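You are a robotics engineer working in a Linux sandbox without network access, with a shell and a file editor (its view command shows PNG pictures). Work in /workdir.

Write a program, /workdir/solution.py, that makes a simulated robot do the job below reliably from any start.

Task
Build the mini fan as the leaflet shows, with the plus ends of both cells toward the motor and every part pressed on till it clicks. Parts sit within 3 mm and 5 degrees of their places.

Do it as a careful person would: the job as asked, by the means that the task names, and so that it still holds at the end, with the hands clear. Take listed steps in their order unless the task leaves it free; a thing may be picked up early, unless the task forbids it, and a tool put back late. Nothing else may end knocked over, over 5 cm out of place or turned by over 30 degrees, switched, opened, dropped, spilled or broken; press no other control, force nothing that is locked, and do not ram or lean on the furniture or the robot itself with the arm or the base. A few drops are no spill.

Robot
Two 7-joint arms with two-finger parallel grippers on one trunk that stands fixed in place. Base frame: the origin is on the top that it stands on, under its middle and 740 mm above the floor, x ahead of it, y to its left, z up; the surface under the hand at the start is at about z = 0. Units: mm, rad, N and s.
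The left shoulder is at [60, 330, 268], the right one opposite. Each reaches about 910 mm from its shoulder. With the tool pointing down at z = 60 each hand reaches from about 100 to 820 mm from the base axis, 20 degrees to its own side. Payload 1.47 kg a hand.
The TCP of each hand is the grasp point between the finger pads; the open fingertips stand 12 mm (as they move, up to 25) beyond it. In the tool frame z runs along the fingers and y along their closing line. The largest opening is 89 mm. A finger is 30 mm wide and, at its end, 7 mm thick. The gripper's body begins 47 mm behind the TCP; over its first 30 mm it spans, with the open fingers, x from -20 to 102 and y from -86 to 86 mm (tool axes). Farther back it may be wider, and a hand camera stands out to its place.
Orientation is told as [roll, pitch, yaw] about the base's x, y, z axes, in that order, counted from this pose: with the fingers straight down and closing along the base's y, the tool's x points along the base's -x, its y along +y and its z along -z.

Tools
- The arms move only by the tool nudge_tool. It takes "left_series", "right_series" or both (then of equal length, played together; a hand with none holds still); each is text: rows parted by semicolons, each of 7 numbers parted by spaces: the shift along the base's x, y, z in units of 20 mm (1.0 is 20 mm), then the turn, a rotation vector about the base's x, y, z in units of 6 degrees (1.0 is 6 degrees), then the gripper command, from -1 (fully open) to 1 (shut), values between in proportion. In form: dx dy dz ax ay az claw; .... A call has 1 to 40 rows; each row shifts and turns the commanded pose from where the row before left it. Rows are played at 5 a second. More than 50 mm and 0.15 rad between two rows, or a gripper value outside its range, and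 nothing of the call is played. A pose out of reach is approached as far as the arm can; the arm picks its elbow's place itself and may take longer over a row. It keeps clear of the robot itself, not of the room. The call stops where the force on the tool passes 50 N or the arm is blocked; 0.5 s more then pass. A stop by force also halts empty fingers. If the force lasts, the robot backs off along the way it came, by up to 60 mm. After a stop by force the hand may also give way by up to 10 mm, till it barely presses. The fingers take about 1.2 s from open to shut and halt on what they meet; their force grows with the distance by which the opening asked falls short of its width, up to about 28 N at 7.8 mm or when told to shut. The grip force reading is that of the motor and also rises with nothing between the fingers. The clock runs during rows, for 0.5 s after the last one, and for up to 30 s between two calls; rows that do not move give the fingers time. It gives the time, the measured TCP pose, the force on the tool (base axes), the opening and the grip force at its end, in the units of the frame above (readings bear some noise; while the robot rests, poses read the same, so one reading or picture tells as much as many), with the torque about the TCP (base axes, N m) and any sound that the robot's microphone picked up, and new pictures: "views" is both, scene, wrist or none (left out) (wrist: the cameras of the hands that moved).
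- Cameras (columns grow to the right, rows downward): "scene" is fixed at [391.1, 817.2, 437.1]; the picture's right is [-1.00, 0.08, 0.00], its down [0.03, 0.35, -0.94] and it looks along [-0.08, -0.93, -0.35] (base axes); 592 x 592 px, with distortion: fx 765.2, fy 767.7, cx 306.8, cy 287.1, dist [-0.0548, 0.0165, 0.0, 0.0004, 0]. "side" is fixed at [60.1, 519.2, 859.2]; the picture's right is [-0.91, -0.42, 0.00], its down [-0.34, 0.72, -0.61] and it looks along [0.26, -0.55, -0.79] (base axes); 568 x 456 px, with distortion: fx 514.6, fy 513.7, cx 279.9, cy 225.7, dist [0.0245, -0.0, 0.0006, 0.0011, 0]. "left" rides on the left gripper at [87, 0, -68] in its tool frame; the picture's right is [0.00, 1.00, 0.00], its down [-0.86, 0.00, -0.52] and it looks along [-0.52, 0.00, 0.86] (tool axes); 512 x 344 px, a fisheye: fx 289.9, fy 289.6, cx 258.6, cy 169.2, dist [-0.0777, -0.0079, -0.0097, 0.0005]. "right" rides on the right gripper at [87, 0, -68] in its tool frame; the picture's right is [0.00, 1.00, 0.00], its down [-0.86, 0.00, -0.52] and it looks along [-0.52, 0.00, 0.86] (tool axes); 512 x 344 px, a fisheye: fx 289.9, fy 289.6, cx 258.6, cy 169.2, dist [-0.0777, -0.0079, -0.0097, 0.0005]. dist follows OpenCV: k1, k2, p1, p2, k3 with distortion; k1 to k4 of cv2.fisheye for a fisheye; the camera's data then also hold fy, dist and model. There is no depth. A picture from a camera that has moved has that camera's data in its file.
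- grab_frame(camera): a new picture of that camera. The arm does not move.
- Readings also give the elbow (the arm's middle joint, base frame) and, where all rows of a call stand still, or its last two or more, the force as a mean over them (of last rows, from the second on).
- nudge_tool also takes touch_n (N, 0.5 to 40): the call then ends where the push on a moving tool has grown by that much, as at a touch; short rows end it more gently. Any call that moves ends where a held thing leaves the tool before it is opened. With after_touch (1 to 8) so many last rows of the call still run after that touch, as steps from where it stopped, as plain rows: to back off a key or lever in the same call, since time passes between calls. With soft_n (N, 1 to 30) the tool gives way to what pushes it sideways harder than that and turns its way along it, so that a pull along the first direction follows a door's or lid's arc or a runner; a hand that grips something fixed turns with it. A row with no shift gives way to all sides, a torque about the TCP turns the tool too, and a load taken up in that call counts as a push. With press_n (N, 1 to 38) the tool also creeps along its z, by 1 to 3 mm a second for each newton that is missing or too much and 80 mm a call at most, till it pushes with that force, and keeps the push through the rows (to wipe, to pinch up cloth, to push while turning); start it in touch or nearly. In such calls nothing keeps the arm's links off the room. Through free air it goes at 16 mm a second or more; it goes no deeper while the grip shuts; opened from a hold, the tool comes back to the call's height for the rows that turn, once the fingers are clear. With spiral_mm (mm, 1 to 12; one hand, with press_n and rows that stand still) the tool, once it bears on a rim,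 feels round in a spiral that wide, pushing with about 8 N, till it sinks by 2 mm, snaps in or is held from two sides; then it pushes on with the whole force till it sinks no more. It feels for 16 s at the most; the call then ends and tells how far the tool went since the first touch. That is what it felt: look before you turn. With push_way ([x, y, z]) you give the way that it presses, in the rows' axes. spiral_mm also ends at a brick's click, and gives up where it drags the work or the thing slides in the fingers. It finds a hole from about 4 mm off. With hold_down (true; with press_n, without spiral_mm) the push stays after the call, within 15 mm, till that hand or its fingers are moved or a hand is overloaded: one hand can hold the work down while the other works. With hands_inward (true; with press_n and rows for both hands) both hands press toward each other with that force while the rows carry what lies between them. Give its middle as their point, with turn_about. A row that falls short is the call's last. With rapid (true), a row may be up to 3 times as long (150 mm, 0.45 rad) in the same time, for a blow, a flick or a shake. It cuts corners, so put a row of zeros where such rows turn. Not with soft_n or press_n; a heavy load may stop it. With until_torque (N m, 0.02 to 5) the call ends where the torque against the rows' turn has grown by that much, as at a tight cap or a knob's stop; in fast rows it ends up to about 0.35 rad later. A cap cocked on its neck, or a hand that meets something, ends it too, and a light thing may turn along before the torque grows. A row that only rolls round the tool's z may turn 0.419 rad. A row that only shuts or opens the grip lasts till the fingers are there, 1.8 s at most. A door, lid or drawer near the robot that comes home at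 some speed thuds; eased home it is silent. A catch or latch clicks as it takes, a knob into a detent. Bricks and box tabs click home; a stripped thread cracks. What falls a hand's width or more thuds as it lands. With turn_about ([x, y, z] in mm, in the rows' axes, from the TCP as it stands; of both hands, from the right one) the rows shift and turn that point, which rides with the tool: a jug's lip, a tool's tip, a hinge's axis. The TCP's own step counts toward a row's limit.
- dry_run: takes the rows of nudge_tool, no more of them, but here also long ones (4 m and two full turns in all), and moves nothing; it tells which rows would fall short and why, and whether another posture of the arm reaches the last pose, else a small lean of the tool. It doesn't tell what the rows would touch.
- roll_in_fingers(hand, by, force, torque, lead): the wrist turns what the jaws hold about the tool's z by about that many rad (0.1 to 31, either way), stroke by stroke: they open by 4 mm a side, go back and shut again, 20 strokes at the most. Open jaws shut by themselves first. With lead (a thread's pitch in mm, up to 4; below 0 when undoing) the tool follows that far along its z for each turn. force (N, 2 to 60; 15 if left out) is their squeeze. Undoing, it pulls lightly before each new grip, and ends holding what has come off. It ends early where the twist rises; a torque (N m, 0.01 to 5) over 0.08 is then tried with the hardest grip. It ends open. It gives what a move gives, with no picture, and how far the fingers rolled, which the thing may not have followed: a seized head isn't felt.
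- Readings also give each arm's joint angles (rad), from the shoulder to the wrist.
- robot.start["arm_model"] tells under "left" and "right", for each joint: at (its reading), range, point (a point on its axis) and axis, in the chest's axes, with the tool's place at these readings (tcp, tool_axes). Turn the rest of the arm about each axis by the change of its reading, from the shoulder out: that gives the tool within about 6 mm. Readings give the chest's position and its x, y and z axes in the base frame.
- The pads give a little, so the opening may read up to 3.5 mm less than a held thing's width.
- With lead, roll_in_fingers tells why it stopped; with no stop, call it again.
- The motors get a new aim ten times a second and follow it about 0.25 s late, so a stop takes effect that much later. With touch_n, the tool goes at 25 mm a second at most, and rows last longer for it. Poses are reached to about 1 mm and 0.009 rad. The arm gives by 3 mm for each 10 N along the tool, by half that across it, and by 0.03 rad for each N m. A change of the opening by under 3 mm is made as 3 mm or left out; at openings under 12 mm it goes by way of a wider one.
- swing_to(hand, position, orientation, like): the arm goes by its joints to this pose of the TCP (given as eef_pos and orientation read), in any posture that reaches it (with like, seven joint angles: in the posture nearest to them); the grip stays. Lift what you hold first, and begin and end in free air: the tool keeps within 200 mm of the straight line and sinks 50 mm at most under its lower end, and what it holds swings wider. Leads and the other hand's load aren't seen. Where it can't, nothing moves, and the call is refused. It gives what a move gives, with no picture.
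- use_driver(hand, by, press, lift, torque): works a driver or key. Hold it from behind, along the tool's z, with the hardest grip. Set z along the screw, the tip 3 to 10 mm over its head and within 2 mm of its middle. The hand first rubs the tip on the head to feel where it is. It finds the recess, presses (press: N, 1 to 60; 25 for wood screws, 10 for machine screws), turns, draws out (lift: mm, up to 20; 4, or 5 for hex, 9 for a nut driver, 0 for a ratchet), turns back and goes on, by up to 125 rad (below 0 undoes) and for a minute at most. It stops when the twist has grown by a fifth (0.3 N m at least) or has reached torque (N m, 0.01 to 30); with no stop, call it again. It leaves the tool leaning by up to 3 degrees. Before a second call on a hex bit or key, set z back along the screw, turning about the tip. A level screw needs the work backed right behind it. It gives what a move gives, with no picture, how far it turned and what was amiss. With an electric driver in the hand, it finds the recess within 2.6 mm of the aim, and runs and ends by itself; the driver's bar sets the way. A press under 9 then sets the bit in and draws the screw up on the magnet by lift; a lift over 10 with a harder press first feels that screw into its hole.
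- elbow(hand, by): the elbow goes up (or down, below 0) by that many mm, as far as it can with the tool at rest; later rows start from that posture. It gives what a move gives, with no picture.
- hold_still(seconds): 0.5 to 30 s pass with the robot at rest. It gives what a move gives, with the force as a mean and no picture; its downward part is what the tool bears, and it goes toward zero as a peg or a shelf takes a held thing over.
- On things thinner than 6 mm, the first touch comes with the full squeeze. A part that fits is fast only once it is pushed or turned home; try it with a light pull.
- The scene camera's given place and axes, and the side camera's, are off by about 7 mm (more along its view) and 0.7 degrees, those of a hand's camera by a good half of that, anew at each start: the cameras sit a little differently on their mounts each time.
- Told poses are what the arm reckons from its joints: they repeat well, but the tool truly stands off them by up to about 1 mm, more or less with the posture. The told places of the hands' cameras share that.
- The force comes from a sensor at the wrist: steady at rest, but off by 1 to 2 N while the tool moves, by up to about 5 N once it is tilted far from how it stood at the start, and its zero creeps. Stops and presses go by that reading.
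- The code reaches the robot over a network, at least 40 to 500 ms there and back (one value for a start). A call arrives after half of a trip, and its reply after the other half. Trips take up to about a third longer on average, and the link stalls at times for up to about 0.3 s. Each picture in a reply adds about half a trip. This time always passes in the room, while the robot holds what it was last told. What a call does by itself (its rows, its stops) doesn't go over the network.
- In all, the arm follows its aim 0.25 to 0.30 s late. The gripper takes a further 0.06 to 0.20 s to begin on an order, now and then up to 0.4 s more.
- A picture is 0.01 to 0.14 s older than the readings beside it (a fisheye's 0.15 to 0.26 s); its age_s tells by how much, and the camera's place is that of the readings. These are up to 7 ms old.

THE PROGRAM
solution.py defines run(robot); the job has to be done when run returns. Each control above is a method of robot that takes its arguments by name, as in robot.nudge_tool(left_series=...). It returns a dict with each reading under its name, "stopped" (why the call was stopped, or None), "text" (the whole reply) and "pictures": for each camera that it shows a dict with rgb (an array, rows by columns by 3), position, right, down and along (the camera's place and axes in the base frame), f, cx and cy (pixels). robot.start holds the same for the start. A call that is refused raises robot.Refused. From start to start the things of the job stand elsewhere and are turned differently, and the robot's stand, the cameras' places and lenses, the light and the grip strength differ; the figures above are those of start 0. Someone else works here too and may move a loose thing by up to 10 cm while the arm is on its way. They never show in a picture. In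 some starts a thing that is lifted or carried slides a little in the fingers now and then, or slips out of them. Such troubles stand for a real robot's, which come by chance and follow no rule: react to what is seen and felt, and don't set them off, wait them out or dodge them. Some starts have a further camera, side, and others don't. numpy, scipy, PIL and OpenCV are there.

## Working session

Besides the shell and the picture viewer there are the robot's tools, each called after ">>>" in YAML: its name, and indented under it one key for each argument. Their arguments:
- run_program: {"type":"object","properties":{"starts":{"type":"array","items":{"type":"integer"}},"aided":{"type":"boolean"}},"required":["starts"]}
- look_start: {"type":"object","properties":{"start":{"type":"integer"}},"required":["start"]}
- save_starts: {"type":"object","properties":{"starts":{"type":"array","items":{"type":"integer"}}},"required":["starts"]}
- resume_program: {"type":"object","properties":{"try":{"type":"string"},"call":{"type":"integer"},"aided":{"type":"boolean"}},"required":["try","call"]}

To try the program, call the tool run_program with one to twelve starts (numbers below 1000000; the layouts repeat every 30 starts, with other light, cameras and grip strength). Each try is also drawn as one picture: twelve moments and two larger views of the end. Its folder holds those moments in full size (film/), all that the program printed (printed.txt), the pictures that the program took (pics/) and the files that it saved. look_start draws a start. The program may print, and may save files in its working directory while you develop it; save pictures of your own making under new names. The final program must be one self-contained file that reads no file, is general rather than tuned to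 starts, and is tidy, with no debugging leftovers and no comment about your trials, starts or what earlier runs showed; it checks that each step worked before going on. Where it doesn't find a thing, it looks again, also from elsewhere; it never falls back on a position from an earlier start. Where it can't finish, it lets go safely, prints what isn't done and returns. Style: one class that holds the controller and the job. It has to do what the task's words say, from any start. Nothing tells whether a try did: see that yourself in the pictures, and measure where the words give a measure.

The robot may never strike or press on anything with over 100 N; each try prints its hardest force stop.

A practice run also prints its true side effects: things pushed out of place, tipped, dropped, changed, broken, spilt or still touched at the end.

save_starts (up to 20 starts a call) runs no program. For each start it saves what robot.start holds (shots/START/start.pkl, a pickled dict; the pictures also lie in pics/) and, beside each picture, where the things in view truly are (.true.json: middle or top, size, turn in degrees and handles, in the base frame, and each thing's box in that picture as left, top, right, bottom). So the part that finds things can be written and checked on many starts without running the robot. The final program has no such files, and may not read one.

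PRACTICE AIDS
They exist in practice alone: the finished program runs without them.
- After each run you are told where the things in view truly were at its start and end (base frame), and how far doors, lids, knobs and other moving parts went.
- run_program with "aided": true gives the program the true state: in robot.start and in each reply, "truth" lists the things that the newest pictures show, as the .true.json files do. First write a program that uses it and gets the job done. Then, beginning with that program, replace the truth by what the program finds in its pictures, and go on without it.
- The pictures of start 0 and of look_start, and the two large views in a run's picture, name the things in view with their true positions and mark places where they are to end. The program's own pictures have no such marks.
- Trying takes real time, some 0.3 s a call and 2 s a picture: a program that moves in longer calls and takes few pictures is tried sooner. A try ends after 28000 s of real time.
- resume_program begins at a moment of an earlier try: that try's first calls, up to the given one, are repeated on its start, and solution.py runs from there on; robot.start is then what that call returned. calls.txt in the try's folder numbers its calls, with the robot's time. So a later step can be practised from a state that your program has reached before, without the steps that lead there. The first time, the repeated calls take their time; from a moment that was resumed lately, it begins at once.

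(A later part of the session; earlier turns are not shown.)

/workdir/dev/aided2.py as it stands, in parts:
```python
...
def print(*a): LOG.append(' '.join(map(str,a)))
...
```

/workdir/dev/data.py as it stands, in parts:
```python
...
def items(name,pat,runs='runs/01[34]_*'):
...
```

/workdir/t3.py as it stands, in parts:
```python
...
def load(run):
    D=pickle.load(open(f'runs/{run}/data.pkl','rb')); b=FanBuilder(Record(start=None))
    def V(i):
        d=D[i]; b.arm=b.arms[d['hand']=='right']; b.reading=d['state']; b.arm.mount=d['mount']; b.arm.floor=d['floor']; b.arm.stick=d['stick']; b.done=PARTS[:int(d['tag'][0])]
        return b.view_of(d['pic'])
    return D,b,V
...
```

```bash
cd /workdir && sed -n '/build_in first/,$p' runs/035_start90/log.txt | grep -v "swing\|adjust" | cut -c1-900 | grep "push\|inspect\|sits\|heard\|pick"; python - <<'E'
import glob,pickle,collections
T=collections.Counter()
for f in sorted(glob.glob('runs/0[23]*/data.pkl')):
    D=pickle.load(open(f,'rb'))
    if D and int(D[-1]['tag'][0])>=6 and D[-1]['truth']:
        for d in D[::-1]:
            if d['tag']=='5_inspect':
                for t in d['truth']:
                    if t['centre'][2]>43 and 'cell' in t['name']:
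                        T[(t['centre'][2],t['tilt'])]+=1
                        if t['tilt']>2: print(f,t)
                break
print(sorted(T.items()))
E
```

```text
377.8 sits second cell P(214.0,230.7,31.8|0.0,-0.0,-90.0) => False 
385.7    pic 51 5_pick [([215.0, 230.0, 32.0], -90.0, 3, 25.0), ([310.0, 52.0, 45.0], -90.0, 7, 37.0)]
388.5    pic 52 5_pick [([215.0, 230.0, 32.0], -90.0, 2, 25.0), ([310.0, 52.0, 45.0], -90.0, 7, 37.0)]
388.5 pick second cell P(214.0,230.7,31.8|0.0,-0.0,-90.0) => True P(-0.8,0.9,-22.3|0.0,-0.3,179.9) P(214.4,231.1,54.1|0.3,-0.3,90.0) w14.0 True
406.6    !! nudge_tool heard: snap
407.5 push second cell P(311.1,109.4,66.4|-0.0,-0.3,89.9) 22 => 2.58 14.0:0 11.9:0 10.5:-0 8.1:-0 6.3:0 5.0:3(-0.1,-0.4|-1,-2|-0.08,0.04) 4.3:5(-0.1,-0.5|-0,-1|-0.04,0.02) 4.3:6(-0.1,-0.3|-1,-2|-0.04,0.04) 4.0:12(-0.1,-0.4|-2,2|0.10,0.08) 3.9:13(-0.2,-0.4|0,-1|0.13,0.03) 3.9:16(-0.2,-0.3|-0,0|0.12,0.05) 2.6:23(-0.5,-0.7|-2,2|-0.12,-0.05) 1.3:-1(-1.5,-0.2|-1,-1|-0.04,0.05)
417.4    pic 54 5_inspect [([310.0, 108.0, 46.0], -90.0, 3, 38.0), ([310.0, 52.0, 45.0], -90.0, 7, 37.0)]
417.4 sits second cell P(309.8,109.1,45.5|-0.0,2.2,-90.2) => True 
425.2 sits cover P(368.8,165.4,24.8|-0.0,0.0,-89.5) => False 
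431.4    pic 57 6_pick [([370.0, 164.0, 35.0], -89.0, 0, 25.0)]
434.4    pic 58 6_pick [([369.0, 164.0, 35.0], -90.0, 0, 25.0)]
434.4 pick cover P(368.8,165.4,24.8|-0.0,0.0,-89.5) => True P(-0.4,1.0,-31.4|0.0,-0.1,179.8) P(369.2,165.7,56.2|-0.2,-0.1,90.5) w25.5 True
458.9    !! nudge_tool heard: snap
460.6 push cover P(311.1,81.1,66.1|0.0,-0.1,90.0) 22 => -0.20 16.2:0 15.2:0 14.4:4(-0.1,-0.1|-2,0|-0.24,0.10) 11.1:-0 9.9:-0 10.1:-0 9.1:0 7.7:0 6.5:0 5.4:0 4.2:0 3.1:0 3.1:0 1.9:0 1.1:1 1.0:3(0.1,0.1|-1,0|-0.09,-0.02) 1.0:4(0.0,0.1|0,0|-0.07,-0.02) 0.9:6(0.0,0.1|-1,-0|-0.06,-0.02) 0.8:10(0.1,0.1|-0,0|-0.01,0.03) 0.8:13(0.1,-0.0|-1,1|0.00,0.05) 0.6:16(0.1,-0.0|-2,0|0.00,0.06) -0.2:17(-0.3,0.1|-1,0|0.04,0.09) -0.0:1
470.3    pic 60 6_inspect [([311.0, 80.0, 45.0], -90.0, 0, 35.0)]
470.3 sits cover P(310.0,80.9,35.5|0.0,-0.8,-89.9) => True 
runs/020_start1/data.pkl {'name': 'blue cell', 'centre': [360.0, 108.0, 44.0], 'size': [50.0, 14.0, 14.0], 'yaw': -91.0, 'tilt': 6, 'foot_top_z': [36.0, 52.0]}
runs/020_start1/data.pkl {'name': 'blue cell', 'centre': [360.0, 52.0, 45.0], 'size': [50.0, 14.0, 14.0], 'yaw': -90.0, 'tilt': 8, 'foot_top_z': [37.0, 53.0]}
runs/020_start10/data.pkl {'name': 'blue cell', 'centre': [360.0, 2.0, 45.0], 'size': [50.0, 14.0, 14.0], 'yaw': -90.0, 'tilt': 3, 'foot_top_z': [37.0, 52.0]}
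runs/020_start15/data.pkl {'name': 'blue cell', 'centre': [310.0, 158.0, 45.0], 'size': [50.0, 14.0, 14.0], 'yaw': -89.0, 'tilt': 16, 'foot_top_z': [36.0, 54.0]}
runs/020_start15/data.pkl {'name': 'blue cell', 'centre': [310.0, 102.0, 45.0], 'size': [50.0, 14.0, 14.0], 'yaw': -90.0, 'tilt': 3, 'foot_top_z': [37.0, 52.0]}
runs/020_start2/data.pkl {'name': 'blue cell', 'centre': [361.0, 50.0, 45.0], 'size': [50.0, 14.0, 14.0], 'yaw': -90.0, 'tilt': 3, 'foot_top_z': [37.0, 52.0]}
runs/020_start2/data.pkl {'name': 'blue cell', 'centre': [361.0, 106.0, 45.0], 'size': [50.0, 14.0, 14.0], 'yaw': -90.0, 'tilt': 3, 'foot_top_z': [38.0, 53.0]}
runs/020_start25/data.pkl {'name': 'blue cell', 'centre': [361.0, -48.0, 45.0], 'size': [50.0, 14.0, 14.0], 'yaw': -89.0, 'tilt': 6, 'foot_top_z': [37.0, 53.0]}
runs/020_start25/data.pkl {'name': 'blue cell', 'centre': [360.0, 8.0, 45.0], 'size': [50.0, 14.0, 14.0], 'yaw': -90.0, 'tilt': 3, 'foot_top_z': [37.0, 52.0]}
runs/020_start3/data.pkl {'name': 'blue cell', 'centre': [361.0, 151.0, 44.0], 'size': [50.0, 14.0, 14.0], 'yaw': -90.0, 'tilt': 5, 'foot_top_z': [36.0, 52.0]}
runs/020_start3/data.pkl {'name': 'blue cell', 'centre': [361.0, 207.0, 45.0], 'size': [50.0, 14.0, 14.0], 'yaw': -90.0, 'tilt': 4, 'foot_top_z': [37.0, 52.0]}
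runs/020_start4/data.pkl {'name': 'blue cell', 'centre': [310.0, 2.0, 44.0], 'size': [50.0, 14.0, 14.0], 'yaw': -90.0, 'tilt': 21, 'foot_top_z': [35.0, 54.0]}
runs/020_start4/data.pkl {'name': 'blue cell', 'centre': [309.0, 58.0, 44.0], 'size': [50.0, 14.0, 14.0], 'yaw': -90.0, 'tilt': 112, 'foot_top_z': [35.0, 54.0]}
runs/020_start5/data.pkl {'name': 'blue cell', 'centre': [360.0, 58.0, 44.0], 'size': [50.0, 14.0, 14.0], 'yaw': -90.0, 'tilt': 6, 'foot_top_z': [36.0, 52.0]}
runs/020_start6/data.pkl {'name': 'blue cell', 'centre': [359.0, 107.0, 45.0], 'size': [50.0, 14.0, 14.0], 'yaw': -89.0, 'tilt': 3, 'foot_top_z': [38.0, 53.0]}
runs/020_start6/data.pkl {'name': 'blue cell', 'centre': [359.0, 51.0, 45.0], 'size': [50.0, 14.0, 14.0], 'yaw': -89.0, 'tilt': 9, 'foot_top_z': [37.0, 53.0]}
runs/020_start8/data.pkl {'name': 'blue cell', 'centre': [310.0, 101.0, 44.0], 'size': [50.0, 14.0, 14.0], 'yaw': -90.0, 'tilt': 6, 'foot_top_z': [36.0, 52.0]}
runs/020_start8/data.pkl {'name': 'blue cell', 'centre': [310.0, 157.0, 44.0], 'size': [50.0, 14.0, 14.0], 'yaw': -90.0, 'tilt': 78, 'foot_top_z': [36.0, 53.0]}
runs/020_start9/data.pkl {'name': 'blue cell', 'centre': [361.0, 51.0, 45.0], 'size': [50.0, 14.0, 14.0], 'yaw': -90.0, 'tilt': 5, 'foot_top_z': [37.0, 53.0]}
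runs/022_start11/data.pkl {'name': 'blue cell', 'centre': [360.0, 52.0, 45.0], 'size': [50.0, 14.0, 14.0], 'yaw': -89.0, 'tilt': 6, 'foot_top_z': [37.0, 53.0]}
runs/022_start11/data.pkl {'name': 'blue cell', 'centre': [360.0, 108.0, 44.0], 'size': [50.0, 14.0, 14.0], 'yaw': -90.0, 'tilt': 52, 'foot_top_z': [34.0, 54.0]}
runs/022_start14/data.pkl {'name': 'blue cell', 'centre': [360.0, 107.0, 44.0], 'size': [50.0, 14.0, 14.0], 'yaw': -91.0, 'tilt': 65, 'foot_top_z': [35.0, 54.0]}
runs/022_start16/data.pkl {'name': 'blue cell', 'centre': [361.0, 108.0, 45.0], 'size': [50.0, 14.0, 14.0], 'yaw': -90.0, 'tilt': 70, 'foot_top_z': [36.0, 54.0]}
runs/022_start21/data.pkl {'name': 'blue cell', 'centre': [360.0, 208.0, 44.0], 'size': [50.0, 14.0, 14.0], 'yaw': -90.0, 'tilt': 11, 'foot_top_z': [36.0, 53.0]}
runs/022_start21/data.pkl {'name': 'blue cell', 'centre': [360.0, 152.0, 45.0], 'size': [50.0, 14.0, 14.0], 'yaw': -90.0, 'tilt': 9, 'foot_top_z': [36.0, 54.0]}
runs/024_start18/data.pkl {'name': 'blue cell', 'centre': [359.0, 52.0, 45.0], 'size': [50.0, 14.0, 14.0], 'yaw': -90.0, 'tilt': 4, 'foot_top_z': [37.0, 52.0]}
runs/027_start33/data.pkl {'name': 'blue cell', 'centre': [359.0, 152.0, 45.0], 'size': [50.0, 14.0, 14.0], 'yaw': -90.0, 'tilt': 17, 'foot_top_z': [35.0, 54.0]}
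runs/027_start33/data.pkl {'name': 'blue cell', 'centre': [359.0, 208.0, 44.0], 'size': [50.0, 14.0, 14.0], 'yaw': -90.0, 'tilt': 59, 'foot_top_z': [34.0, 54.0]}
runs/027_start34/data.pkl {'name': 'blue cell', 'centre': [309.0, 2.0, 44.0], 'size': [50.0, 14.0, 14.0], 'yaw': -90.0, 'tilt': 56, 'foot_top_z': [34.0, 54.0]}
runs/027_start34/data.pkl {'name': 'blue cell', 'centre': [309.0, 58.0, 45.0], 'size': [50.0, 14.0, 14.0], 'yaw': -89.0, 'tilt': 46, 'foot_top_z': [35.0, 55.0]}
runs/027_start36/data.pkl {'name': 'blue cell', 'centre': [361.0, 108.0, 45.0], 'size': [50.0, 14.0, 14.0], 'yaw': -90.0, 'tilt': 57, 'foot_top_z': [35.0, 55.0]}
runs/027_start38/data.pkl {'name': 'blue cell', 'centre': [311.0, 102.0, 45.0], 'size': [50.0, 14.0, 14.0], 'yaw': -90.0, 'tilt': 13, 'foot_top_z': [36.0, 54.0]}
runs/027_start38/data.pkl {'name': 'blue cell', 'centre': [311.0, 158.0, 45.0], 'size': [50.0, 14.0, 14.0], 'yaw': -90.0, 'tilt': 153, 'foot_top_z': [35.0, 54.0]}
runs/027_start40/data.pkl {'name': 'blue cell', 'centre': [360.0, 57.0, 44.0], 'size': [50.0, 14.0, 14.0], 'yaw': -91.0, 'tilt': 35, 'foot_top_z': [34.0, 54.0]}
runs/027_start40/data.pkl {'name': 'blue cell', 'centre': [360.0, 1.0, 44.0], 'size': [50.0, 14.0, 14.0], 'yaw': -91.0, 'tilt': 28, 'foot_top_z': [35.0, 54.0]}
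runs/027_start45/data.pkl {'name': 'blue cell', 'centre': [310.0, 158.0, 44.0], 'size': [50.0, 14.0, 14.0], 'yaw': -90.0, 'tilt': 55, 'foot_top_z': [34.0, 54.0]}
runs/027_start45/data.pkl {'name': 'blue cell', 'centre': [310.0, 102.0, 44.0], 'size': [50.0, 14.0, 14.0], 'yaw': -90.0, 'tilt': 4, 'foot_top_z': [37.0, 52.0]}
runs/027_start51/data.pkl {'name': 'blue cell', 'centre': [360.0, 152.0, 45.0], 'size': [50.0, 14.0, 14.0], 'yaw': -89.0, 'tilt': 56, 'foot_top_z': [35.0, 55.0]}
runs/027_start51/data.pkl {'name': 'blue cell', 'centre': [359.0, 208.0, 44.0], 'size': [50.0, 14.0, 14.0], 'yaw': -89.0, 'tilt': 11, 'foot_top_z': [36.0, 53.0]}
runs/027_start55/data.pkl {'name': 'blue cell', 'centre': [360.0, -48.0, 45.0], 'size': [50.0, 14.0, 14.0], 'yaw': -90.0, 'tilt': 10, 'foot_top_z': [36.0, 53.0]}
runs/027_start55/data.pkl {'name': 'blue cell', 'centre': [360.0, 8.0, 45.0], 'size': [50.0, 14.0, 14.0], 'yaw': -90.0, 'tilt': 157, 'foot_top_z': [36.0, 54.0]}
runs/027_start59/data.pkl {'name': 'blue cell', 'centre': [360.0, 52.0, 45.0], 'size': [50.0, 14.0, 14.0], 'yaw': -90.0, 'tilt': 5, 'foot_top_z': [37.0, 53.0]}
runs/027_start59/data.pkl {'name': 'blue cell', 'centre': [360.0, 108.0, 45.0], 'size': [50.0, 14.0, 14.0], 'yaw': -91.0, 'tilt': 9, 'foot_top_z': [37.0, 54.0]}
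runs/028_start41/data.pkl {'name': 'blue cell', 'centre': [360.0, 52.0, 44.0], 'size': [50.0, 14.0, 14.0], 'yaw': -90.0, 'tilt': 4, 'foot_top_z': [36.0, 52.0]}
runs/028_start43/data.pkl {'name': 'blue cell', 'centre': [310.0, 52.0, 44.0], 'size': [50.0, 14.0, 14.0], 'yaw': -91.0, 'tilt': 7, 'foot_top_z': [36.0, 52.0]}
runs/028_start43/data.pkl {'name': 'blue cell', 'centre': [310.0, 108.0, 44.0], 'size': [50.0, 14.0, 14.0], 'yaw': -90.0, 'tilt': 6, 'foot_top_z': [36.0, 52.0]}
runs/028_start44/data.pkl {'name': 'blue cell', 'centre': [359.0, 52.0, 45.0], 'size': [50.0, 14.0, 14.0], 'yaw': -90.0, 'tilt': 5, 'foot_top_z': [38.0, 53.0]}
runs/028_start46/data.pkl {'name': 'blue cell', 'centre': [360.0, 52.0, 45.0], 'size': [50.0, 14.0, 14.0], 'yaw': -90.0, 'tilt': 3, 'foot_top_z': [37.0, 52.0]}
runs/028_start47/data.pkl {'name': 'blue cell', 'centre': [360.0, 108.0, 45.0], 'size': [50.0, 14.0, 14.0], 'yaw': -89.0, 'tilt': 8, 'foot_top_z': [37.0, 53.0]}
runs/028_start47/data.pkl {'name': 'blue cell', 'centre': [360.0, 52.0, 44.0], 'size': [50.0, 14.0, 14.0], 'yaw': -89.0, 'tilt': 3, 'foot_top_z': [37.0, 52.0]}
runs/028_start48/data.pkl {'name': 'blue cell', 'centre': [360.0, 52.0, 44.0], 'size': [50.0, 14.0, 14.0], 'yaw': -91.0, 'tilt': 3, 'foot_top_z': [37.0, 52.0]}
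runs/028_start50/data.pkl {'name': 'blue cell', 'centre': [359.0, 52.0, 44.0], 'size': [50.0, 14.0, 14.0], 'yaw': -90.0, 'tilt': 22, 'foot_top_z': [35.0, 54.0]}
runs/028_start50/data.pkl {'name': 'blue cell', 'centre': [359.0, 108.0, 45.0], 'size': [50.0, 14.0, 14.0], 'yaw': -90.0, 'tilt': 8, 'foot_top_z': [36.0, 53.0]}
runs/028_start52/data.pkl {'name': 'blue cell', 'centre': [361.0, 52.0, 44.0], 'size': [50.0, 14.0, 14.0], 'yaw': -90.0, 'tilt': 9, 'foot_top_z': [36.0, 52.0]}
runs/028_start52/data.pkl {'name': 'blue cell', 'centre': [360.0, 108.0, 45.0], 'size': [50.0, 14.0, 14.0], 'yaw': -90.0, 'tilt': 13, 'foot_top_z': [35.0, 54.0]}
runs/028_start53/data.pkl {'name': 'blue cell', 'centre': [361.0, 52.0, 45.0], 'size': [50.0, 14.0, 14.0], 'yaw': -90.0, 'tilt': 5, 'foot_top_z': [37.0, 52.0]}
runs/028_start53/data.pkl {'name': 'blue cell', 'centre': [361.0, 108.0, 44.0], 'size': [50.0, 14.0, 14.0], 'yaw': -91.0, 'tilt': 4, 'foot_top_z': [36.0, 52.0]}
runs/028_start54/data.pkl {'name': 'blue cell', 'centre': [360.0, 151.0, 44.0], 'size': [50.0, 14.0, 14.0], 'yaw': -90.0, 'tilt': 3, 'foot_top_z': [37.0, 52.0]}
runs/028_start54/data.pkl {'name': 'blue cell', 'centre': [360.0, 207.0, 44.0], 'size': [50.0, 14.0, 14.0], 'yaw': -90.0, 'tilt': 3, 'foot_top_z': [37.0, 52.0]}
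runs/031_start42/data.pkl {'name': 'blue cell', 'centre': [360.0, 108.0, 44.0], 'size': [50.0, 14.0, 14.0], 'yaw': -90.0, 'tilt': 12, 'foot_top_z': [36.0, 52.0]}
runs/031_start60/data.pkl {'name': 'blue cell', 'centre': [310.0, 106.0, 45.0], 'size': [50.0, 14.0, 14.0], 'yaw': -91.0, 'tilt': 5, 'foot_top_z': [37.0, 53.0]}
runs/031_start61/data.pkl {'name': 'blue cell', 'centre': [360.0, 108.0, 44.0], 'size': [50.0, 14.0, 14.0], 'yaw': -90.0, 'tilt': 3, 'foot_top_z': [37.0, 52.0]}
runs/031_start61/data.pkl {'name': 'blue cell', 'centre': [360.0, 52.0, 45.0], 'size': [50.0, 14.0, 14.0], 'yaw': -89.0, 'tilt': 3, 'foot_top_z': [37.0, 52.0]}
runs/031_start62/data.pkl {'name': 'blue cell', 'centre': [360.0, 52.0, 45.0], 'size': [50.0, 14.0, 14.0], 'yaw': -91.0, 'tilt': 3, 'foot_top_z': [37.0, 52.0]}
runs/031_start65/data.pkl {'name': 'blue cell', 'centre': [360.0, 58.0, 45.0], 'size': [50.0, 14.0, 14.0], 'yaw': -90.0, 'tilt': 11, 'foot_top_z': [36.0, 53.0]}
runs/031_start68/data.pkl {'name': 'blue cell', 'centre': [309.0, 158.0, 45.0], 'size': [50.0, 14.0, 14.0], 'yaw': -90.0, 'tilt': 8, 'foot_top_z': [37.0, 53.0]}
runs/031_start68/data.pkl {'name': 'blue cell', 'centre': [309.0, 102.0, 44.0], 'size': [50.0, 14.0, 14.0], 'yaw': -90.0, 'tilt': 5, 'foot_top_z': [36.0, 52.0]}
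runs/031_start69/data.pkl {'name': 'blue cell', 'centre': [359.0, 52.0, 45.0], 'size': [50.0, 14.0, 14.0], 'yaw': -90.0, 'tilt': 10, 'foot_top_z': [36.0, 53.0]}
runs/031_start69/data.pkl {'name': 'blue cell', 'centre': [359.0, 108.0, 45.0], 'size': [50.0, 14.0, 14.0], 'yaw': -90.0, 'tilt': 5, 'foot_top_z': [37.0, 52.0]}
runs/031_start70/data.pkl {'name': 'blue cell', 'centre': [361.0, 2.0, 44.0], 'size': [50.0, 14.0, 14.0], 'yaw': -90.0, 'tilt': 3, 'foot_top_z': [37.0, 52.0]}
runs/031_start70/data.pkl {'name': 'blue cell', 'centre': [361.0, 58.0, 45.0], 'size': [50.0, 14.0, 14.0], 'yaw': -90.0, 'tilt': 13, 'foot_top_z': [36.0, 53.0]}
runs/031_start75/data.pkl {'name': 'blue cell', 'centre': [309.0, 102.0, 45.0], 'size': [50.0, 14.0, 14.0], 'yaw': -90.0, 'tilt': 7, 'foot_top_z': [37.0, 53.0]}
runs/031_start84/data.pkl {'name': 'blue cell', 'centre': [360.0, 207.0, 45.0], 'size': [50.0, 14.0, 14.0], 'yaw': -91.0, 'tilt': 4, 'foot_top_z': [37.0, 53.0]}
runs/031_start84/data.pkl {'name': 'blue cell', 'centre': [360.0, 151.0, 44.0], 'size': [50.0, 14.0, 14.0], 'yaw': -90.0, 'tilt': 8, 'foot_top_z': [36.0, 53.0]}
runs/035_start81/data.pkl {'name': 'blue cell', 'centre': [360.0, 151.0, 45.0], 'size': [50.0, 14.0, 14.0], 'yaw': -89.0, 'tilt': 6, 'foot_top_z': [37.0, 53.0]}
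runs/035_start82/data.pkl {'name': 'blue cell', 'centre': [359.0, 52.0, 45.0], 'size': [50.0, 14.0, 14.0], 'yaw': -91.0, 'tilt': 4, 'foot_top_z': [37.0, 52.0]}
runs/035_start82/data.pkl {'name': 'blue cell', 'centre': [360.0, 108.0, 44.0], 'size': [50.0, 14.0, 14.0], 'yaw': -90.0, 'tilt': 5, 'foot_top_z': [36.0, 52.0]}
runs/035_start83/data.pkl {'name': 'blue cell', 'centre': [361.0, 107.0, 44.0], 'size': [50.0, 14.0, 14.0], 'yaw': -90.0, 'tilt': 7, 'foot_top_z': [36.0, 52.0]}
runs/035_start83/data.pkl {'name': 'blue cell', 'centre': [361.0, 51.0, 44.0], 'size': [50.0, 14.0, 14.0], 'yaw': -90.0, 'tilt': 5, 'foot_top_z': [36.0, 52.0]}
runs/035_start85/data.pkl {'name': 'blue cell', 'centre': [360.0, 8.0, 44.0], 'size': [50.0, 14.0, 14.0], 'yaw': -90.0, 'tilt': 7, 'foot_top_z': [36.0, 52.0]}
runs/035_start86/data.pkl {'name': 'blue cell', 'centre': [309.0, 107.0, 44.0], 'size': [50.0, 14.0, 14.0], 'yaw': -90.0, 'tilt': 5, 'foot_top_z': [37.0, 52.0]}
runs/035_start87/data.pkl {'name': 'blue cell', 'centre': [360.0, 108.0, 44.0], 'size': [50.0, 14.0, 14.0], 'yaw': -90.0, 'tilt': 10, 'foot_top_z': [36.0, 53.0]}
runs/035_start88/data.pkl {'name': 'blue cell', 'centre': [360.0, 102.0, 44.0], 'size': [50.0, 14.0, 14.0], 'yaw': -90.0, 'tilt': 9, 'foot_top_z': [36.0, 52.0]}
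runs/035_start89/data.pkl {'name': 'blue cell', 'centre': [360.0, 51.0, 45.0], 'size': [50.0, 14.0, 14.0], 'yaw': -90.0, 'tilt': 5, 'foot_top_z': [37.0, 52.0]}
runs/035_start89/data.pkl {'name': 'blue cell', 'centre': [360.0, 107.0, 45.0], 'size': [50.0, 14.0, 14.0], 'yaw': -90.0, 'tilt': 5, 'foot_top_z': [37.0, 53.0]}
runs/035_start90/data.pkl {'name': 'blue cell', 'centre': [310.0, 108.0, 46.0], 'size': [50.0, 14.0, 14.0], 'yaw': -90.0, 'tilt': 3, 'foot_top_z': [38.0, 53.0]}
runs/035_start90/data.pkl {'name': 'blue cell', 'centre': [310.0, 52.0, 45.0], 'size': [50.0, 14.0, 14.0], 'yaw': -90.0, 'tilt': 7, 'foot_top_z': [37.0, 53.0]}
runs/035_start91/data.pkl {'name': 'blue cell', 'centre': [360.0, 52.0, 44.0], 'size': [50.0, 14.0, 14.0], 'yaw': -90.0, 'tilt': 3, 'foot_top_z': [37.0, 52.0]}
runs/035_start93/data.pkl {'name': 'blue cell', 'centre': [360.0, 152.0, 45.0], 'size': [50.0, 14.0, 14.0], 'yaw': -90.0, 'tilt': 7, 'foot_top_z': [37.0, 53.0]}
runs/035_start93/data.pkl {'name': 'blue cell', 'centre': [360.0, 208.0, 44.0], 'size': [50.0, 14.0, 14.0], 'yaw': -90.0, 'tilt': 3, 'foot_top_z': [37.0, 51.0]}
[((44.0, 1), 7), ((44.0, 2), 11), ((44.0, 3), 8), ((44.0, 4), 3), ((44.0, 5), 5), ((44.0, 6), 4), ((44.0, 7), 3), ((44.0, 8), 1), ((44.0, 9), 2), ((44.0, 10), 1), ((44.0, 11), 2), ((44.0, 12), 1), ((44.0, 21), 1), ((44.0, 22), 1), ((44.0, 28), 1), ((44.0, 35), 1), ((44.0, 52), 1), ((44.0, 55), 1), ((44.0, 56), 1), ((44.0, 59), 1), ((44.0, 65), 1), ((44.0, 78), 1), ((44.0, 112), 1), ((45.0, 1), 4), ((45.0, 2), 6), ((45.0, 3), 9), ((45.0, 4), 4), ((45.0, 5), 8), ((45.0, 6), 3), ((45.0, 7), 3), ((45.0, 8), 4), ((45.0, 9), 3), ((45.0, 10), 2), ((45.0, 11), 1), ((45.0, 13), 3), ((45.0, 16), 1), ((45.0, 17), 1), ((45.0, 46), 1), ((45.0, 56), 1), ((45.0, 57), 1), ((45.0, 70),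 1), ((45.0, 153), 1), ((45.0, 157), 1), ((46.0, 3), 1)]
```

```bash
cd /workdir && wc -l dev/main.py && sed -n 1,380p dev/main.py
```

```text
1062 dev/main.py
"""Builds the mini fan: motor, dish, propeller, cage, two cells and the cover go onto the stick.

Poses are 4 x 4 matrices in the base frame, in mm.  A hand's pose has its origin at the TCP, z up the
fingers, y along their closing line and x the way its camera looks.  The stick's pose has its origin
on the board under the middle of the cell holder and x toward the motor.  A part's pose has the
stick's axes once the part is home.
"""
import math
import re
from itertools import product
from types import SimpleNamespace as Record

import cv2
import numpy as np
from scipy.optimize import least_squares
from scipy.spatial.transform import Rotation

UP = np.array([0.0, 0.0, 1.0])


def frame(position=(0, 0, 0), turn=(0, 0, 0)):
    pose = np.eye(4)
    pose[:3, :3], pose[:3, 3] = Rotation.from_rotvec(turn).as_matrix(), position
    return pose


def spin(angle):
    return frame(turn=angle * UP)


def placed(pose, points):
    return np.asarray(points, float) @ pose[:3, :3].T + pose[:3, 3]


def wrap(angle):
    return (angle + math.pi) % math.tau - math.pi


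def heading(pose):
    """How far a pose is turned about the vertical, whatever its lean."""
    return math.atan2(pose[1, 0] - pose[0, 1], pose[0, 0] + pose[1, 1])


def tilt(pose):
    return math.acos(min(pose[2, 2], 1))


def shortest_turn(start, end):
    """The rotation vector that takes one unit vector to another."""
    axis = np.cross(start, end)
    return axis * math.atan2(np.linalg.norm(axis), start @ end) / max(np.linalg.norm(axis), 1e-9)


def rings(*levels, flats=99):
    """Points on level circles, each given as (radius, height), cut off by two flats."""
    angle = np.linspace(0, math.tau, 48, endpoint=False)
    return np.vstack([np.c_[r * np.cos(angle), np.clip(r * np.sin(angle), -flats, flats), np.full(48, z)]
                      for r, z in levels])


def corners(x, y, *heights):
    return np.array([[i * x, j * y, z] for z in heights for i, j in ((1, 1), (-1, 1), (-1, -1), (1, -1))], float)


def grid(xs, ys, z):
    return np.array([[x, y, z] for x in xs for y in ys], float)


def kind_of_part(name, width, turns=(0, 180), **traits):
    usual = dict(grips=[(turn, width) for turn in turns], asides=[0], rests=[0], free=None, lid=None, falls=[])
    return Record(name=name, width=width, **{**usual, **traits})


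def add_fall(part, x, z, origin, second=0, **traits):
    """Notes a way in which a part may lie after a fall, with its x, its z and its origin so.

    It is described like a part of its own.  The hand that takes it over does so at x = second.
    """
    upright = np.eye(4)
    upright[:3] = np.c_[x, np.cross(z, x), z, origin]
    shapes = [(kind, colour, placed(upright, points)) for kind, colour, points in part.shapes]
    usual = dict(vars(part), shapes=shapes, rests=[0], lid=None, falls=[])
    part.falls.append(Record(upright=upright, second=second, **{**usual, **traits}))


# How far a fit may move a part, along and about its own axes.
LEVEL = (3, 3, 0.05, 0.002, 0.002, 0.1)
LOOSE = (10, 10, 10, 0.4, 0.4, 0.4)
SEATED = (1, 1, 2, 0.05, 0.1, 0.1)
HELD_BY_FLATS = (3, 0.5, 3, 0.004, 0.15, 0.004)
HELD_BY_RIM = (3, 2, 3, 0.04, 0.15, 0.15)

# The parts, in the leaflet's order.
#   shapes: convex pieces of one colour: a solid's outline, a rib or a seam within it, a flat face or hole
#   blob: height, length and breadth of the first shape seen from above
#   lid: points on the closed top of a part whose outline is the same when it is upside down
#   rests: heights of the origin when the part lies level;  free: the axis that it is round about
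#   grips: turns of the hand (degrees) with the width between the fingers;  asides: how far off the middle
#   tips, slack: the fingertips' height over the origin, and the part's play, when it is held
#   seat: its place on the stick;  entry: how far above that it first touches
#   guided: below this height it keeps its way by itself;  gentle: the most that it is pushed with till then
#   top, thumb: the height and the opening at which the fingertips press it home
ROUND = dict(turns=range(0, 360, 15), slack=HELD_BY_RIM)
CELL = dict(shapes=[("solid", "blue", rings((7, -25), (7, 14))[:, ::-1]),
                    ("solid", "grey", rings((7, 14), (7, 23.8))[:, ::-1]),
                    ("seam", "blue", rings((7, 14))[np.arange(7, -8, -1), ::-1])],
            blob=(7, 42, 15), rests=[7], free=0, width=14, tips=-3.5, slack=HELD_BY_FLATS,
            grips=[(0, 14), (180, 14), (90, 50), (270, 50)], asides=range(-12, 13, 2),
            entry=14, guided=7.5, gentle=3.5, top=7, thumb=0)
PARTS = MOTOR, DISH, PROPELLER, CAGE, _, _, COVER = [
    kind_of_part("motor", seat=(115.5, -8, 3),
                 shapes=[("face", "grey", rings((10, 24), flats=7.2)),
                         ("solid", "warm", rings((9.9, 0), (9.9, 3), flats=7.7))],
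                 blob=(24, 20, 15), width=15, tips=17, slack=HELD_BY_FLATS,
                 grips=[(0, 15), (180, 15), (90, 20), (270, 20)], asides=range(-10, 11, 5),
                 entry=13, guided=5, gentle=11, top=24.6, thumb=8),
    kind_of_part("dish", seat=(115.5, -8, 16),
                 shapes=[("solid", "pink", rings((29, 0), (29, 7.4), (25.7, 11.6))),
                         ("hole", "pink", corners(9.8, 7.75, 2.8)),
                         ("rib", "pink", corners(1.25, 4.5, 0, 2.8) + [0, 17, 0]),
                         ("rib", "pink", corners(1.25, 4.5, 0, 2.8) - [0, 17, 0])],
                 blob=(6, 60, 58), width=58, tips=2.5, **ROUND,
                 entry=12, guided=5, gentle=7, top=11.6, thumb=48),
    kind_of_part("propeller", seat=(115.5, -8, 30),
                 shapes=[("solid", "teal", rings((22.9, 0.8), (22.9, 7)))], lid=grid(range(-2, 3), range(-2, 3), 10),
                 blob=(12, 47, 45), rests=[0, 10], free=2, width=46, tips=1.8, **ROUND,
                 entry=7, guided=3.3, gentle=7, top=11, thumb=0),
    kind_of_part("cage", seat=(115.5, -8, 24),
                 shapes=[("solid", "warm", rings((29.7, 0), (29.7, 6), (29.6, 16), (20.6, 21.8)))],
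                 blob=(10, 64, 60), free=2, width=59, tips=2.5, **ROUND,
                 entry=5, guided=2.8, gentle=7, top=22, thumb=0),
    kind_of_part("first cell", seat=(28, 0, 19.3), **CELL),
    kind_of_part("second cell", seat=(-28, 0, 19.3), **CELL),
    kind_of_part("cover", seat=(0, 0, 9.9),
                 shapes=[("solid", "warm", corners(59.3, 13.05, 0, 18.8))],
                 lid=grid(range(-56, 57, 4), (-10, 0, 10), 18.8),
                 blob=(10, 122, 31), width=26, tips=6.2, slack=HELD_BY_FLATS, asides=range(-45, 46, 15),
                 entry=16, guided=3.3, gentle=6, top=19.6, thumb=0),
]
for can_roll, cap_roll, rest in (-0.5, -0.5, 10), (0, 0, 10), (0.5, 0.5, 10), (0, math.pi / 2, 7.7):
    can = placed(frame([18.5, 0, 0], [can_roll, 0, 0]), corners(9.5, 7.2, 6.8))
    cap = placed(frame(turn=[cap_roll, 0, 0]), rings((10, 4), (10, 9), flats=7.7)[:, ::-1])
    add_fall(MOTOR, (0, 1, 0), (1, 0, 0), (4, 0, 0), shapes=[("face", "grey", can), ("solid", "warm", cap)],
             rests=[rest], free=0, width=18, grips=[(0, 18), (180, 17)], asides=range(0, 31, 6), tips=-5)
for round_part in DISH, PROPELLER, CAGE:
    add_fall(round_part, (0, -1, 0), (0, 0, -1), (0, 0, round_part.top))
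add_fall(COVER, (1, 0, 0), (0, 0, -1), (0, 0, 18.8), second=-42)
add_fall(COVER, (-1, 0, 0), (0, 1, 0), (0, -10, 13.05), second=-42, width=20, grips=[(0, 20), (180, 20)],
         shapes=[("solid", "warm", corners(59.3, 10, 0, 26.1))])
SIGNS = np.array([[x, 0, 11.5] for x in (38.2, 17.87, -17.87, -38.2)])  # + and - in the cell holder
STICK = Record(middle=34, length=225, breadth=42, height=26, head=46)  # with its cradle; head: the finished guard
BOARD_THICKNESS = 25
FULL_OPENING = 88.7
OVERVIEWS = [(270, 60, 0), (270, 220, 0), (300, -80, 0), (420, 60, 0), (330, 60, math.pi)]  # x, y to the side, turn
MAP = np.stack(np.meshgrid(np.arange(20., 580), np.arange(-520., 520), indexing="ij"), -1)  # 1 mm a cell


class FanBuilder:
    def __init__(self, robot):
        self.robot = robot
        self.reading = robot.start
        self.arms = [Record(name=name, side=side, shoulder=np.array([60.0, 330 * side]), claw=-1, parked=False,
                            mount=np.zeros(6), floor=BOARD_THICKNESS, stick=None, glare=0)
                     for name, side in (("left", 1), ("right", -1))]
        self.sounds = []
        self.done = []
        self.askew = []
        self.held = None
        self.attempt = 0
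        self.board = np.zeros(MAP.shape[:2], np.uint8)
        self.bumps = np.zeros(MAP.shape[:2])
        self.wide_view = None
        self.near_views = []

    # ------------------------------------------------------------------ moving

    def read(self, name):
        return np.array(self.reading[f"{self.arm.name}_{name}"], float)

    @property
    def pose(self):
        return frame(self.read("eef_pos"), Rotation.from_euler("xyz", self.read("orientation")).as_rotvec())

    def call(self, control, **arguments):
        """Works a control, and keeps the readings and the sounds of its reply."""
        reply = getattr(self.robot, control)(**arguments)
        if "left_eef_pos" in reply:
            self.reading = reply
        for line in reply["text"].splitlines():
            if line.startswith("heard"):
                self.sounds += re.findall("snap|pop", line)
        return reply

    def clicked(self):
        return self.sounds.count("snap") > self.sounds.count("pop")

    @staticmethod
    def fingertip(opening):
        """How far the fingertips stand beyond the TCP."""
        return math.sqrt(55 ** 2 - (opening / 2 - 8.9) ** 2) - 30

    def bearing(self, point):
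        """The way from the shoulder to a point, counted toward the other arm."""
        x, y = point[:2] - self.arm.shoulder
        return math.atan2(-self.arm.side * y, x)

    def wrist(self, pose):
        """The last joint's angle at this pose, with the elbow straight up."""
        return wrap(self.bearing(pose[:3, 3]) - math.pi + self.arm.side * heading(pose))

    def rows(self, start, end, step=30, turn_step=0.13):
        """Rows for a straight way between two poses, turning the way round that the wrist allows."""
        turn = wrap(heading(end) - heading(start))
        if abs(turn) > 0.3:
            drift = self.bearing(end[:3, 3]) - self.bearing(start[:3, 3])
            wrist = self.read("joint angles")[6] + drift + self.arm.side * turn
            if abs(wrist) > math.pi:
                turn -= self.arm.side * math.copysign(math.tau, wrist)
        lean, last = (Rotation.from_matrix((spin(-heading(p)) @ p)[:3, :3]).as_rotvec() for p in (start, end))
        shift = end[:3, 3] - start[:3, 3]
        count = 1 + int(max(np.linalg.norm(shift) / step, (abs(turn) + np.linalg.norm(last - lean)) / turn_step))
        t = np.linspace(0, 1, count + 1)[:, None]
        way = Rotation.from_rotvec((heading(start) + t * turn) * UP) * Rotation.from_rotvec(lean + t * (last - lean))
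        return [np.r_[shift / count, turn] for turn in (way[1:] * way[:-1].inv()).as_rotvec()]

    def series(self, rows):
        units = np.array([20] * 3 + [math.radians(6)] * 3)
        text = ";".join(" ".join(f"{value:.5f}" for value in (*(row / units), self.arm.claw)) for row in rows)
        return {f"{self.arm.name}_series": text}

    def play(self, rows, **options):
        """Plays rows; False if they were stopped."""
        for first in range(0, len(rows), 40):
            if self.call("nudge_tool", **self.series(rows[first:first + 40]), **options)["stopped"]:
                return False
        return True

    def shift(self, by):
        return self.play([np.r_[by, 0, 0, 0]])

    def move(self, target, step=30, **options):
        """Goes straight to a pose and comes to rest; False if a touch or the loss of the load cut it short."""
        for _ in range(2):
            if self.play(self.rows(self.pose, target, step) + [np.zeros(6)] * 2, **options):
                return True
            if options or self.held:
                return False
        raise RuntimeError(f"the {self.arm.name} arm is blocked")

    def land(self, target):
        """Eases the hand to a pose and takes out what error is left; False if a touch stopped it well short."""
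        unhindered = self.move(target, step=10, touch_n=6)
        for _ in range(2 * unhindered):
            error = target[:3, 3] - self.pose[:3, 3]
            if np.abs(error).max() < 0.5 or np.linalg.norm(error) > 4:
                break
            self.shift(error)
        return np.linalg.norm(target[:3, 3] - self.pose[:3, 3]) < 3.5

    def rise(self, height, step=20):
        """Goes straight up until the TCP is at least this far over the board."""
        lack = self.arm.floor + height - self.pose[2, 3]
        return lack < 1 or self.move(frame(lack * UP) @ self.pose, step)

    def grip(self, opening):
        self.arm.claw = max(1 - 2 * opening / FULL_OPENING, -1)
        self.shift(np.zeros(3))

    def in_reach(self, *poses):
        rows = [row for start, end in zip((self.pose, *poses), poses) for row in self.rows(start, end, 60, 0.6)]
        return "fall short" not in self.call("dry_run", **self.series(rows))["text"]

    def posture(self, pose):
        """The joint angles, roughly, that put the hand at a pose with the elbow straight up."""
        wrist, sideways = placed(pose, 250 * UP), 1 - pose[2, 2]
        bearing, elbow = self.bearing(wrist), 2.3 + 0.3 * sideways
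        shoulder = (np.linalg.norm(wrist[:2] - self.arm.shoulder) - 450) / 280 + 0.6 * sideways
        forearm = Rotation.from_euler("ZY", [-self.arm.side * bearing, min(shoulder + elbow - math.pi, -0.3)])
        roll, bend, twist = (forearm.inv() * Rotation.from_matrix(pose[:3, :3])).as_euler("ZYZ")
        return [bearing, shoulder, 0, elbow, self.arm.side * roll, bend, wrap(self.arm.side * twist - math.pi)]

    def swing(self, target):
        """Takes the hand to a pose high over the board by the joints; the elbow stays up, clear of the walls."""
        self.rise(135)
        orientation = Rotation.from_matrix(target[:3, :3]).as_euler("xyz")
        try:
            reply = self.call("swing_to", hand=self.arm.name, position=target[:3, 3].tolist(),
                              orientation=orientation.tolist(), like=self.posture(target))
        except self.robot.Refused:
            self.move(target)
        else:
            if reply["stopped"] and not self.held:
                raise RuntimeError(f"the {self.arm.name} arm is blocked")

    def stand(self, xy, height, yaw):
        """An upright pose over a place, kept clear of the arm's own column."""
        out = np.asarray(xy[:2], float) - self.arm.shoulder
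        out *= max(1, 235 / np.linalg.norm(out))
        return frame([*(self.arm.shoulder + out), self.arm.floor + height], yaw * UP)

    def park(self):
        """Goes up, clear of the leaflet, and out to the side."""
        if self.arm.parked:
            return
        self.rise(110)
        high = self.pose
        high[0, 3], high[2, 3] = min(high[0, 3], 400), max(high[2, 3], 345)
        self.move(high, step=45)
        self.swing(frame([290, 480 * self.arm.side, 345], self.arm.side * math.pi / 2 * UP))
        self.arm.parked = True

    def use(self, arm):
        if arm is not self.arm:
            self.park()
        self.arm = arm
        if arm.parked:
            arm.parked = False
            self.overview()

    # ------------------------------------------------------------------ seeing

    def look(self):
        self.call("hold_still", seconds=0.5)
        return self.view_of(self.call("grab_frame", camera=self.arm.name)["pictures"][self.arm.name])

    def view_of(self, picture):
        """A picture with its camera and its colours, which are balanced on the green of the board."""
        rgb = picture["rgb"].astype(np.float32)
        soft = cv2.GaussianBlur(rgb, (0, 0), 0.8) + 8
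        r, g, b = np.moveaxis(soft, 2, 0)
        clipped = (g > 252) & (r < g - 12) & (b < r)  # the board, where it is too bright for the camera
        g[clipped] = np.maximum(g, 1.62 * np.sqrt(r * b))[clipped]
        red, blue = np.log(r / g), np.log(b / g)
        green = (red < -0.2) & (blue < -0.15) & (g > 60)
        light = soft.max(2) / 165
        if green.mean() > 0.02:
            red -= np.median(red[green]) + 0.45
            blue -= np.median(blue[green]) + 0.52
            light *= 165 / np.median(g[green])
        tint, hue = np.hypot(red, blue), np.degrees(np.arctan2(blue, red))

        def sector(low, high, least):
            return (hue > low) & (hue < high) & (tint > least)

        def strong(image, share):
            return image > share * cv2.dilate(image, np.ones((15, 15)))

        masks = dict(board=sector(-143, -120, 0.25) | clipped, teal=sector(-180, -144, 0.3),
                     pink=sector(5, 50, 0.25) | sector(5, 70, 0.12) & (r > 252),
                     warm=sector(-100, -25, 0.45) & (light > 0.28),
                     blue=sector(95, 170, 0.25) & strong(b - r, 0.25),
                     grey=strong(light * (tint < 0.17), 0.56) & (light > 0.42))
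        told = np.eye(4)
        told[:3] = np.c_[picture["right"], picture["down"], picture["along"], picture["position"]]
        view = Record(rgb=rgb, masks={name: mask.astype(np.float32) for name, mask in masks.items()},
                      glare=clipped.sum() / (masks["board"].sum() + 1),
                      told=told, arm=self.arm, hand=self.pose, dist=picture["dist"],
                      f=np.array([picture["f"], picture["fy"]]), centre=np.array([picture["cx"], picture["cy"]]))
        for part in self.done:  # a fitted part counts neither for nor against another of its colour
            _, colour, points = part.shapes[0]
            hull = cv2.convexHull(self.project(view, placed(self.seat(part), 1.1 * points)).astype(np.int32))
            cv2.polylines(cv2.fillConvexPoly(view.masks[colour], hull, 0.5), [hull], True, 0.5, thickness=7)
        return view

    @staticmethod
    def camera(view):
        return view.told @ frame(view.arm.mount[:3], view.arm.mount[3:])

    def project(self, view, points):
        seen = placed(np.linalg.inv(self.camera(view)), points)
        radius = np.maximum(np.hypot(seen[..., 0], seen[..., 1]), 1e-9)
        angle = np.arctan2(radius, seen[..., 2])
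        bent = np.where(angle < 1.05, angle * np.polyval([*view.dist[::-1], 1], angle ** 2), 9)
        return view.centre + view.f * seen[..., :2] * (bent / radius)[..., None]

    @staticmethod
    def in_view(view, pixels):
        return ((pixels > 5) & (pixels < np.array(view.rgb.shape[1::-1]) - 6)).all(1)
```

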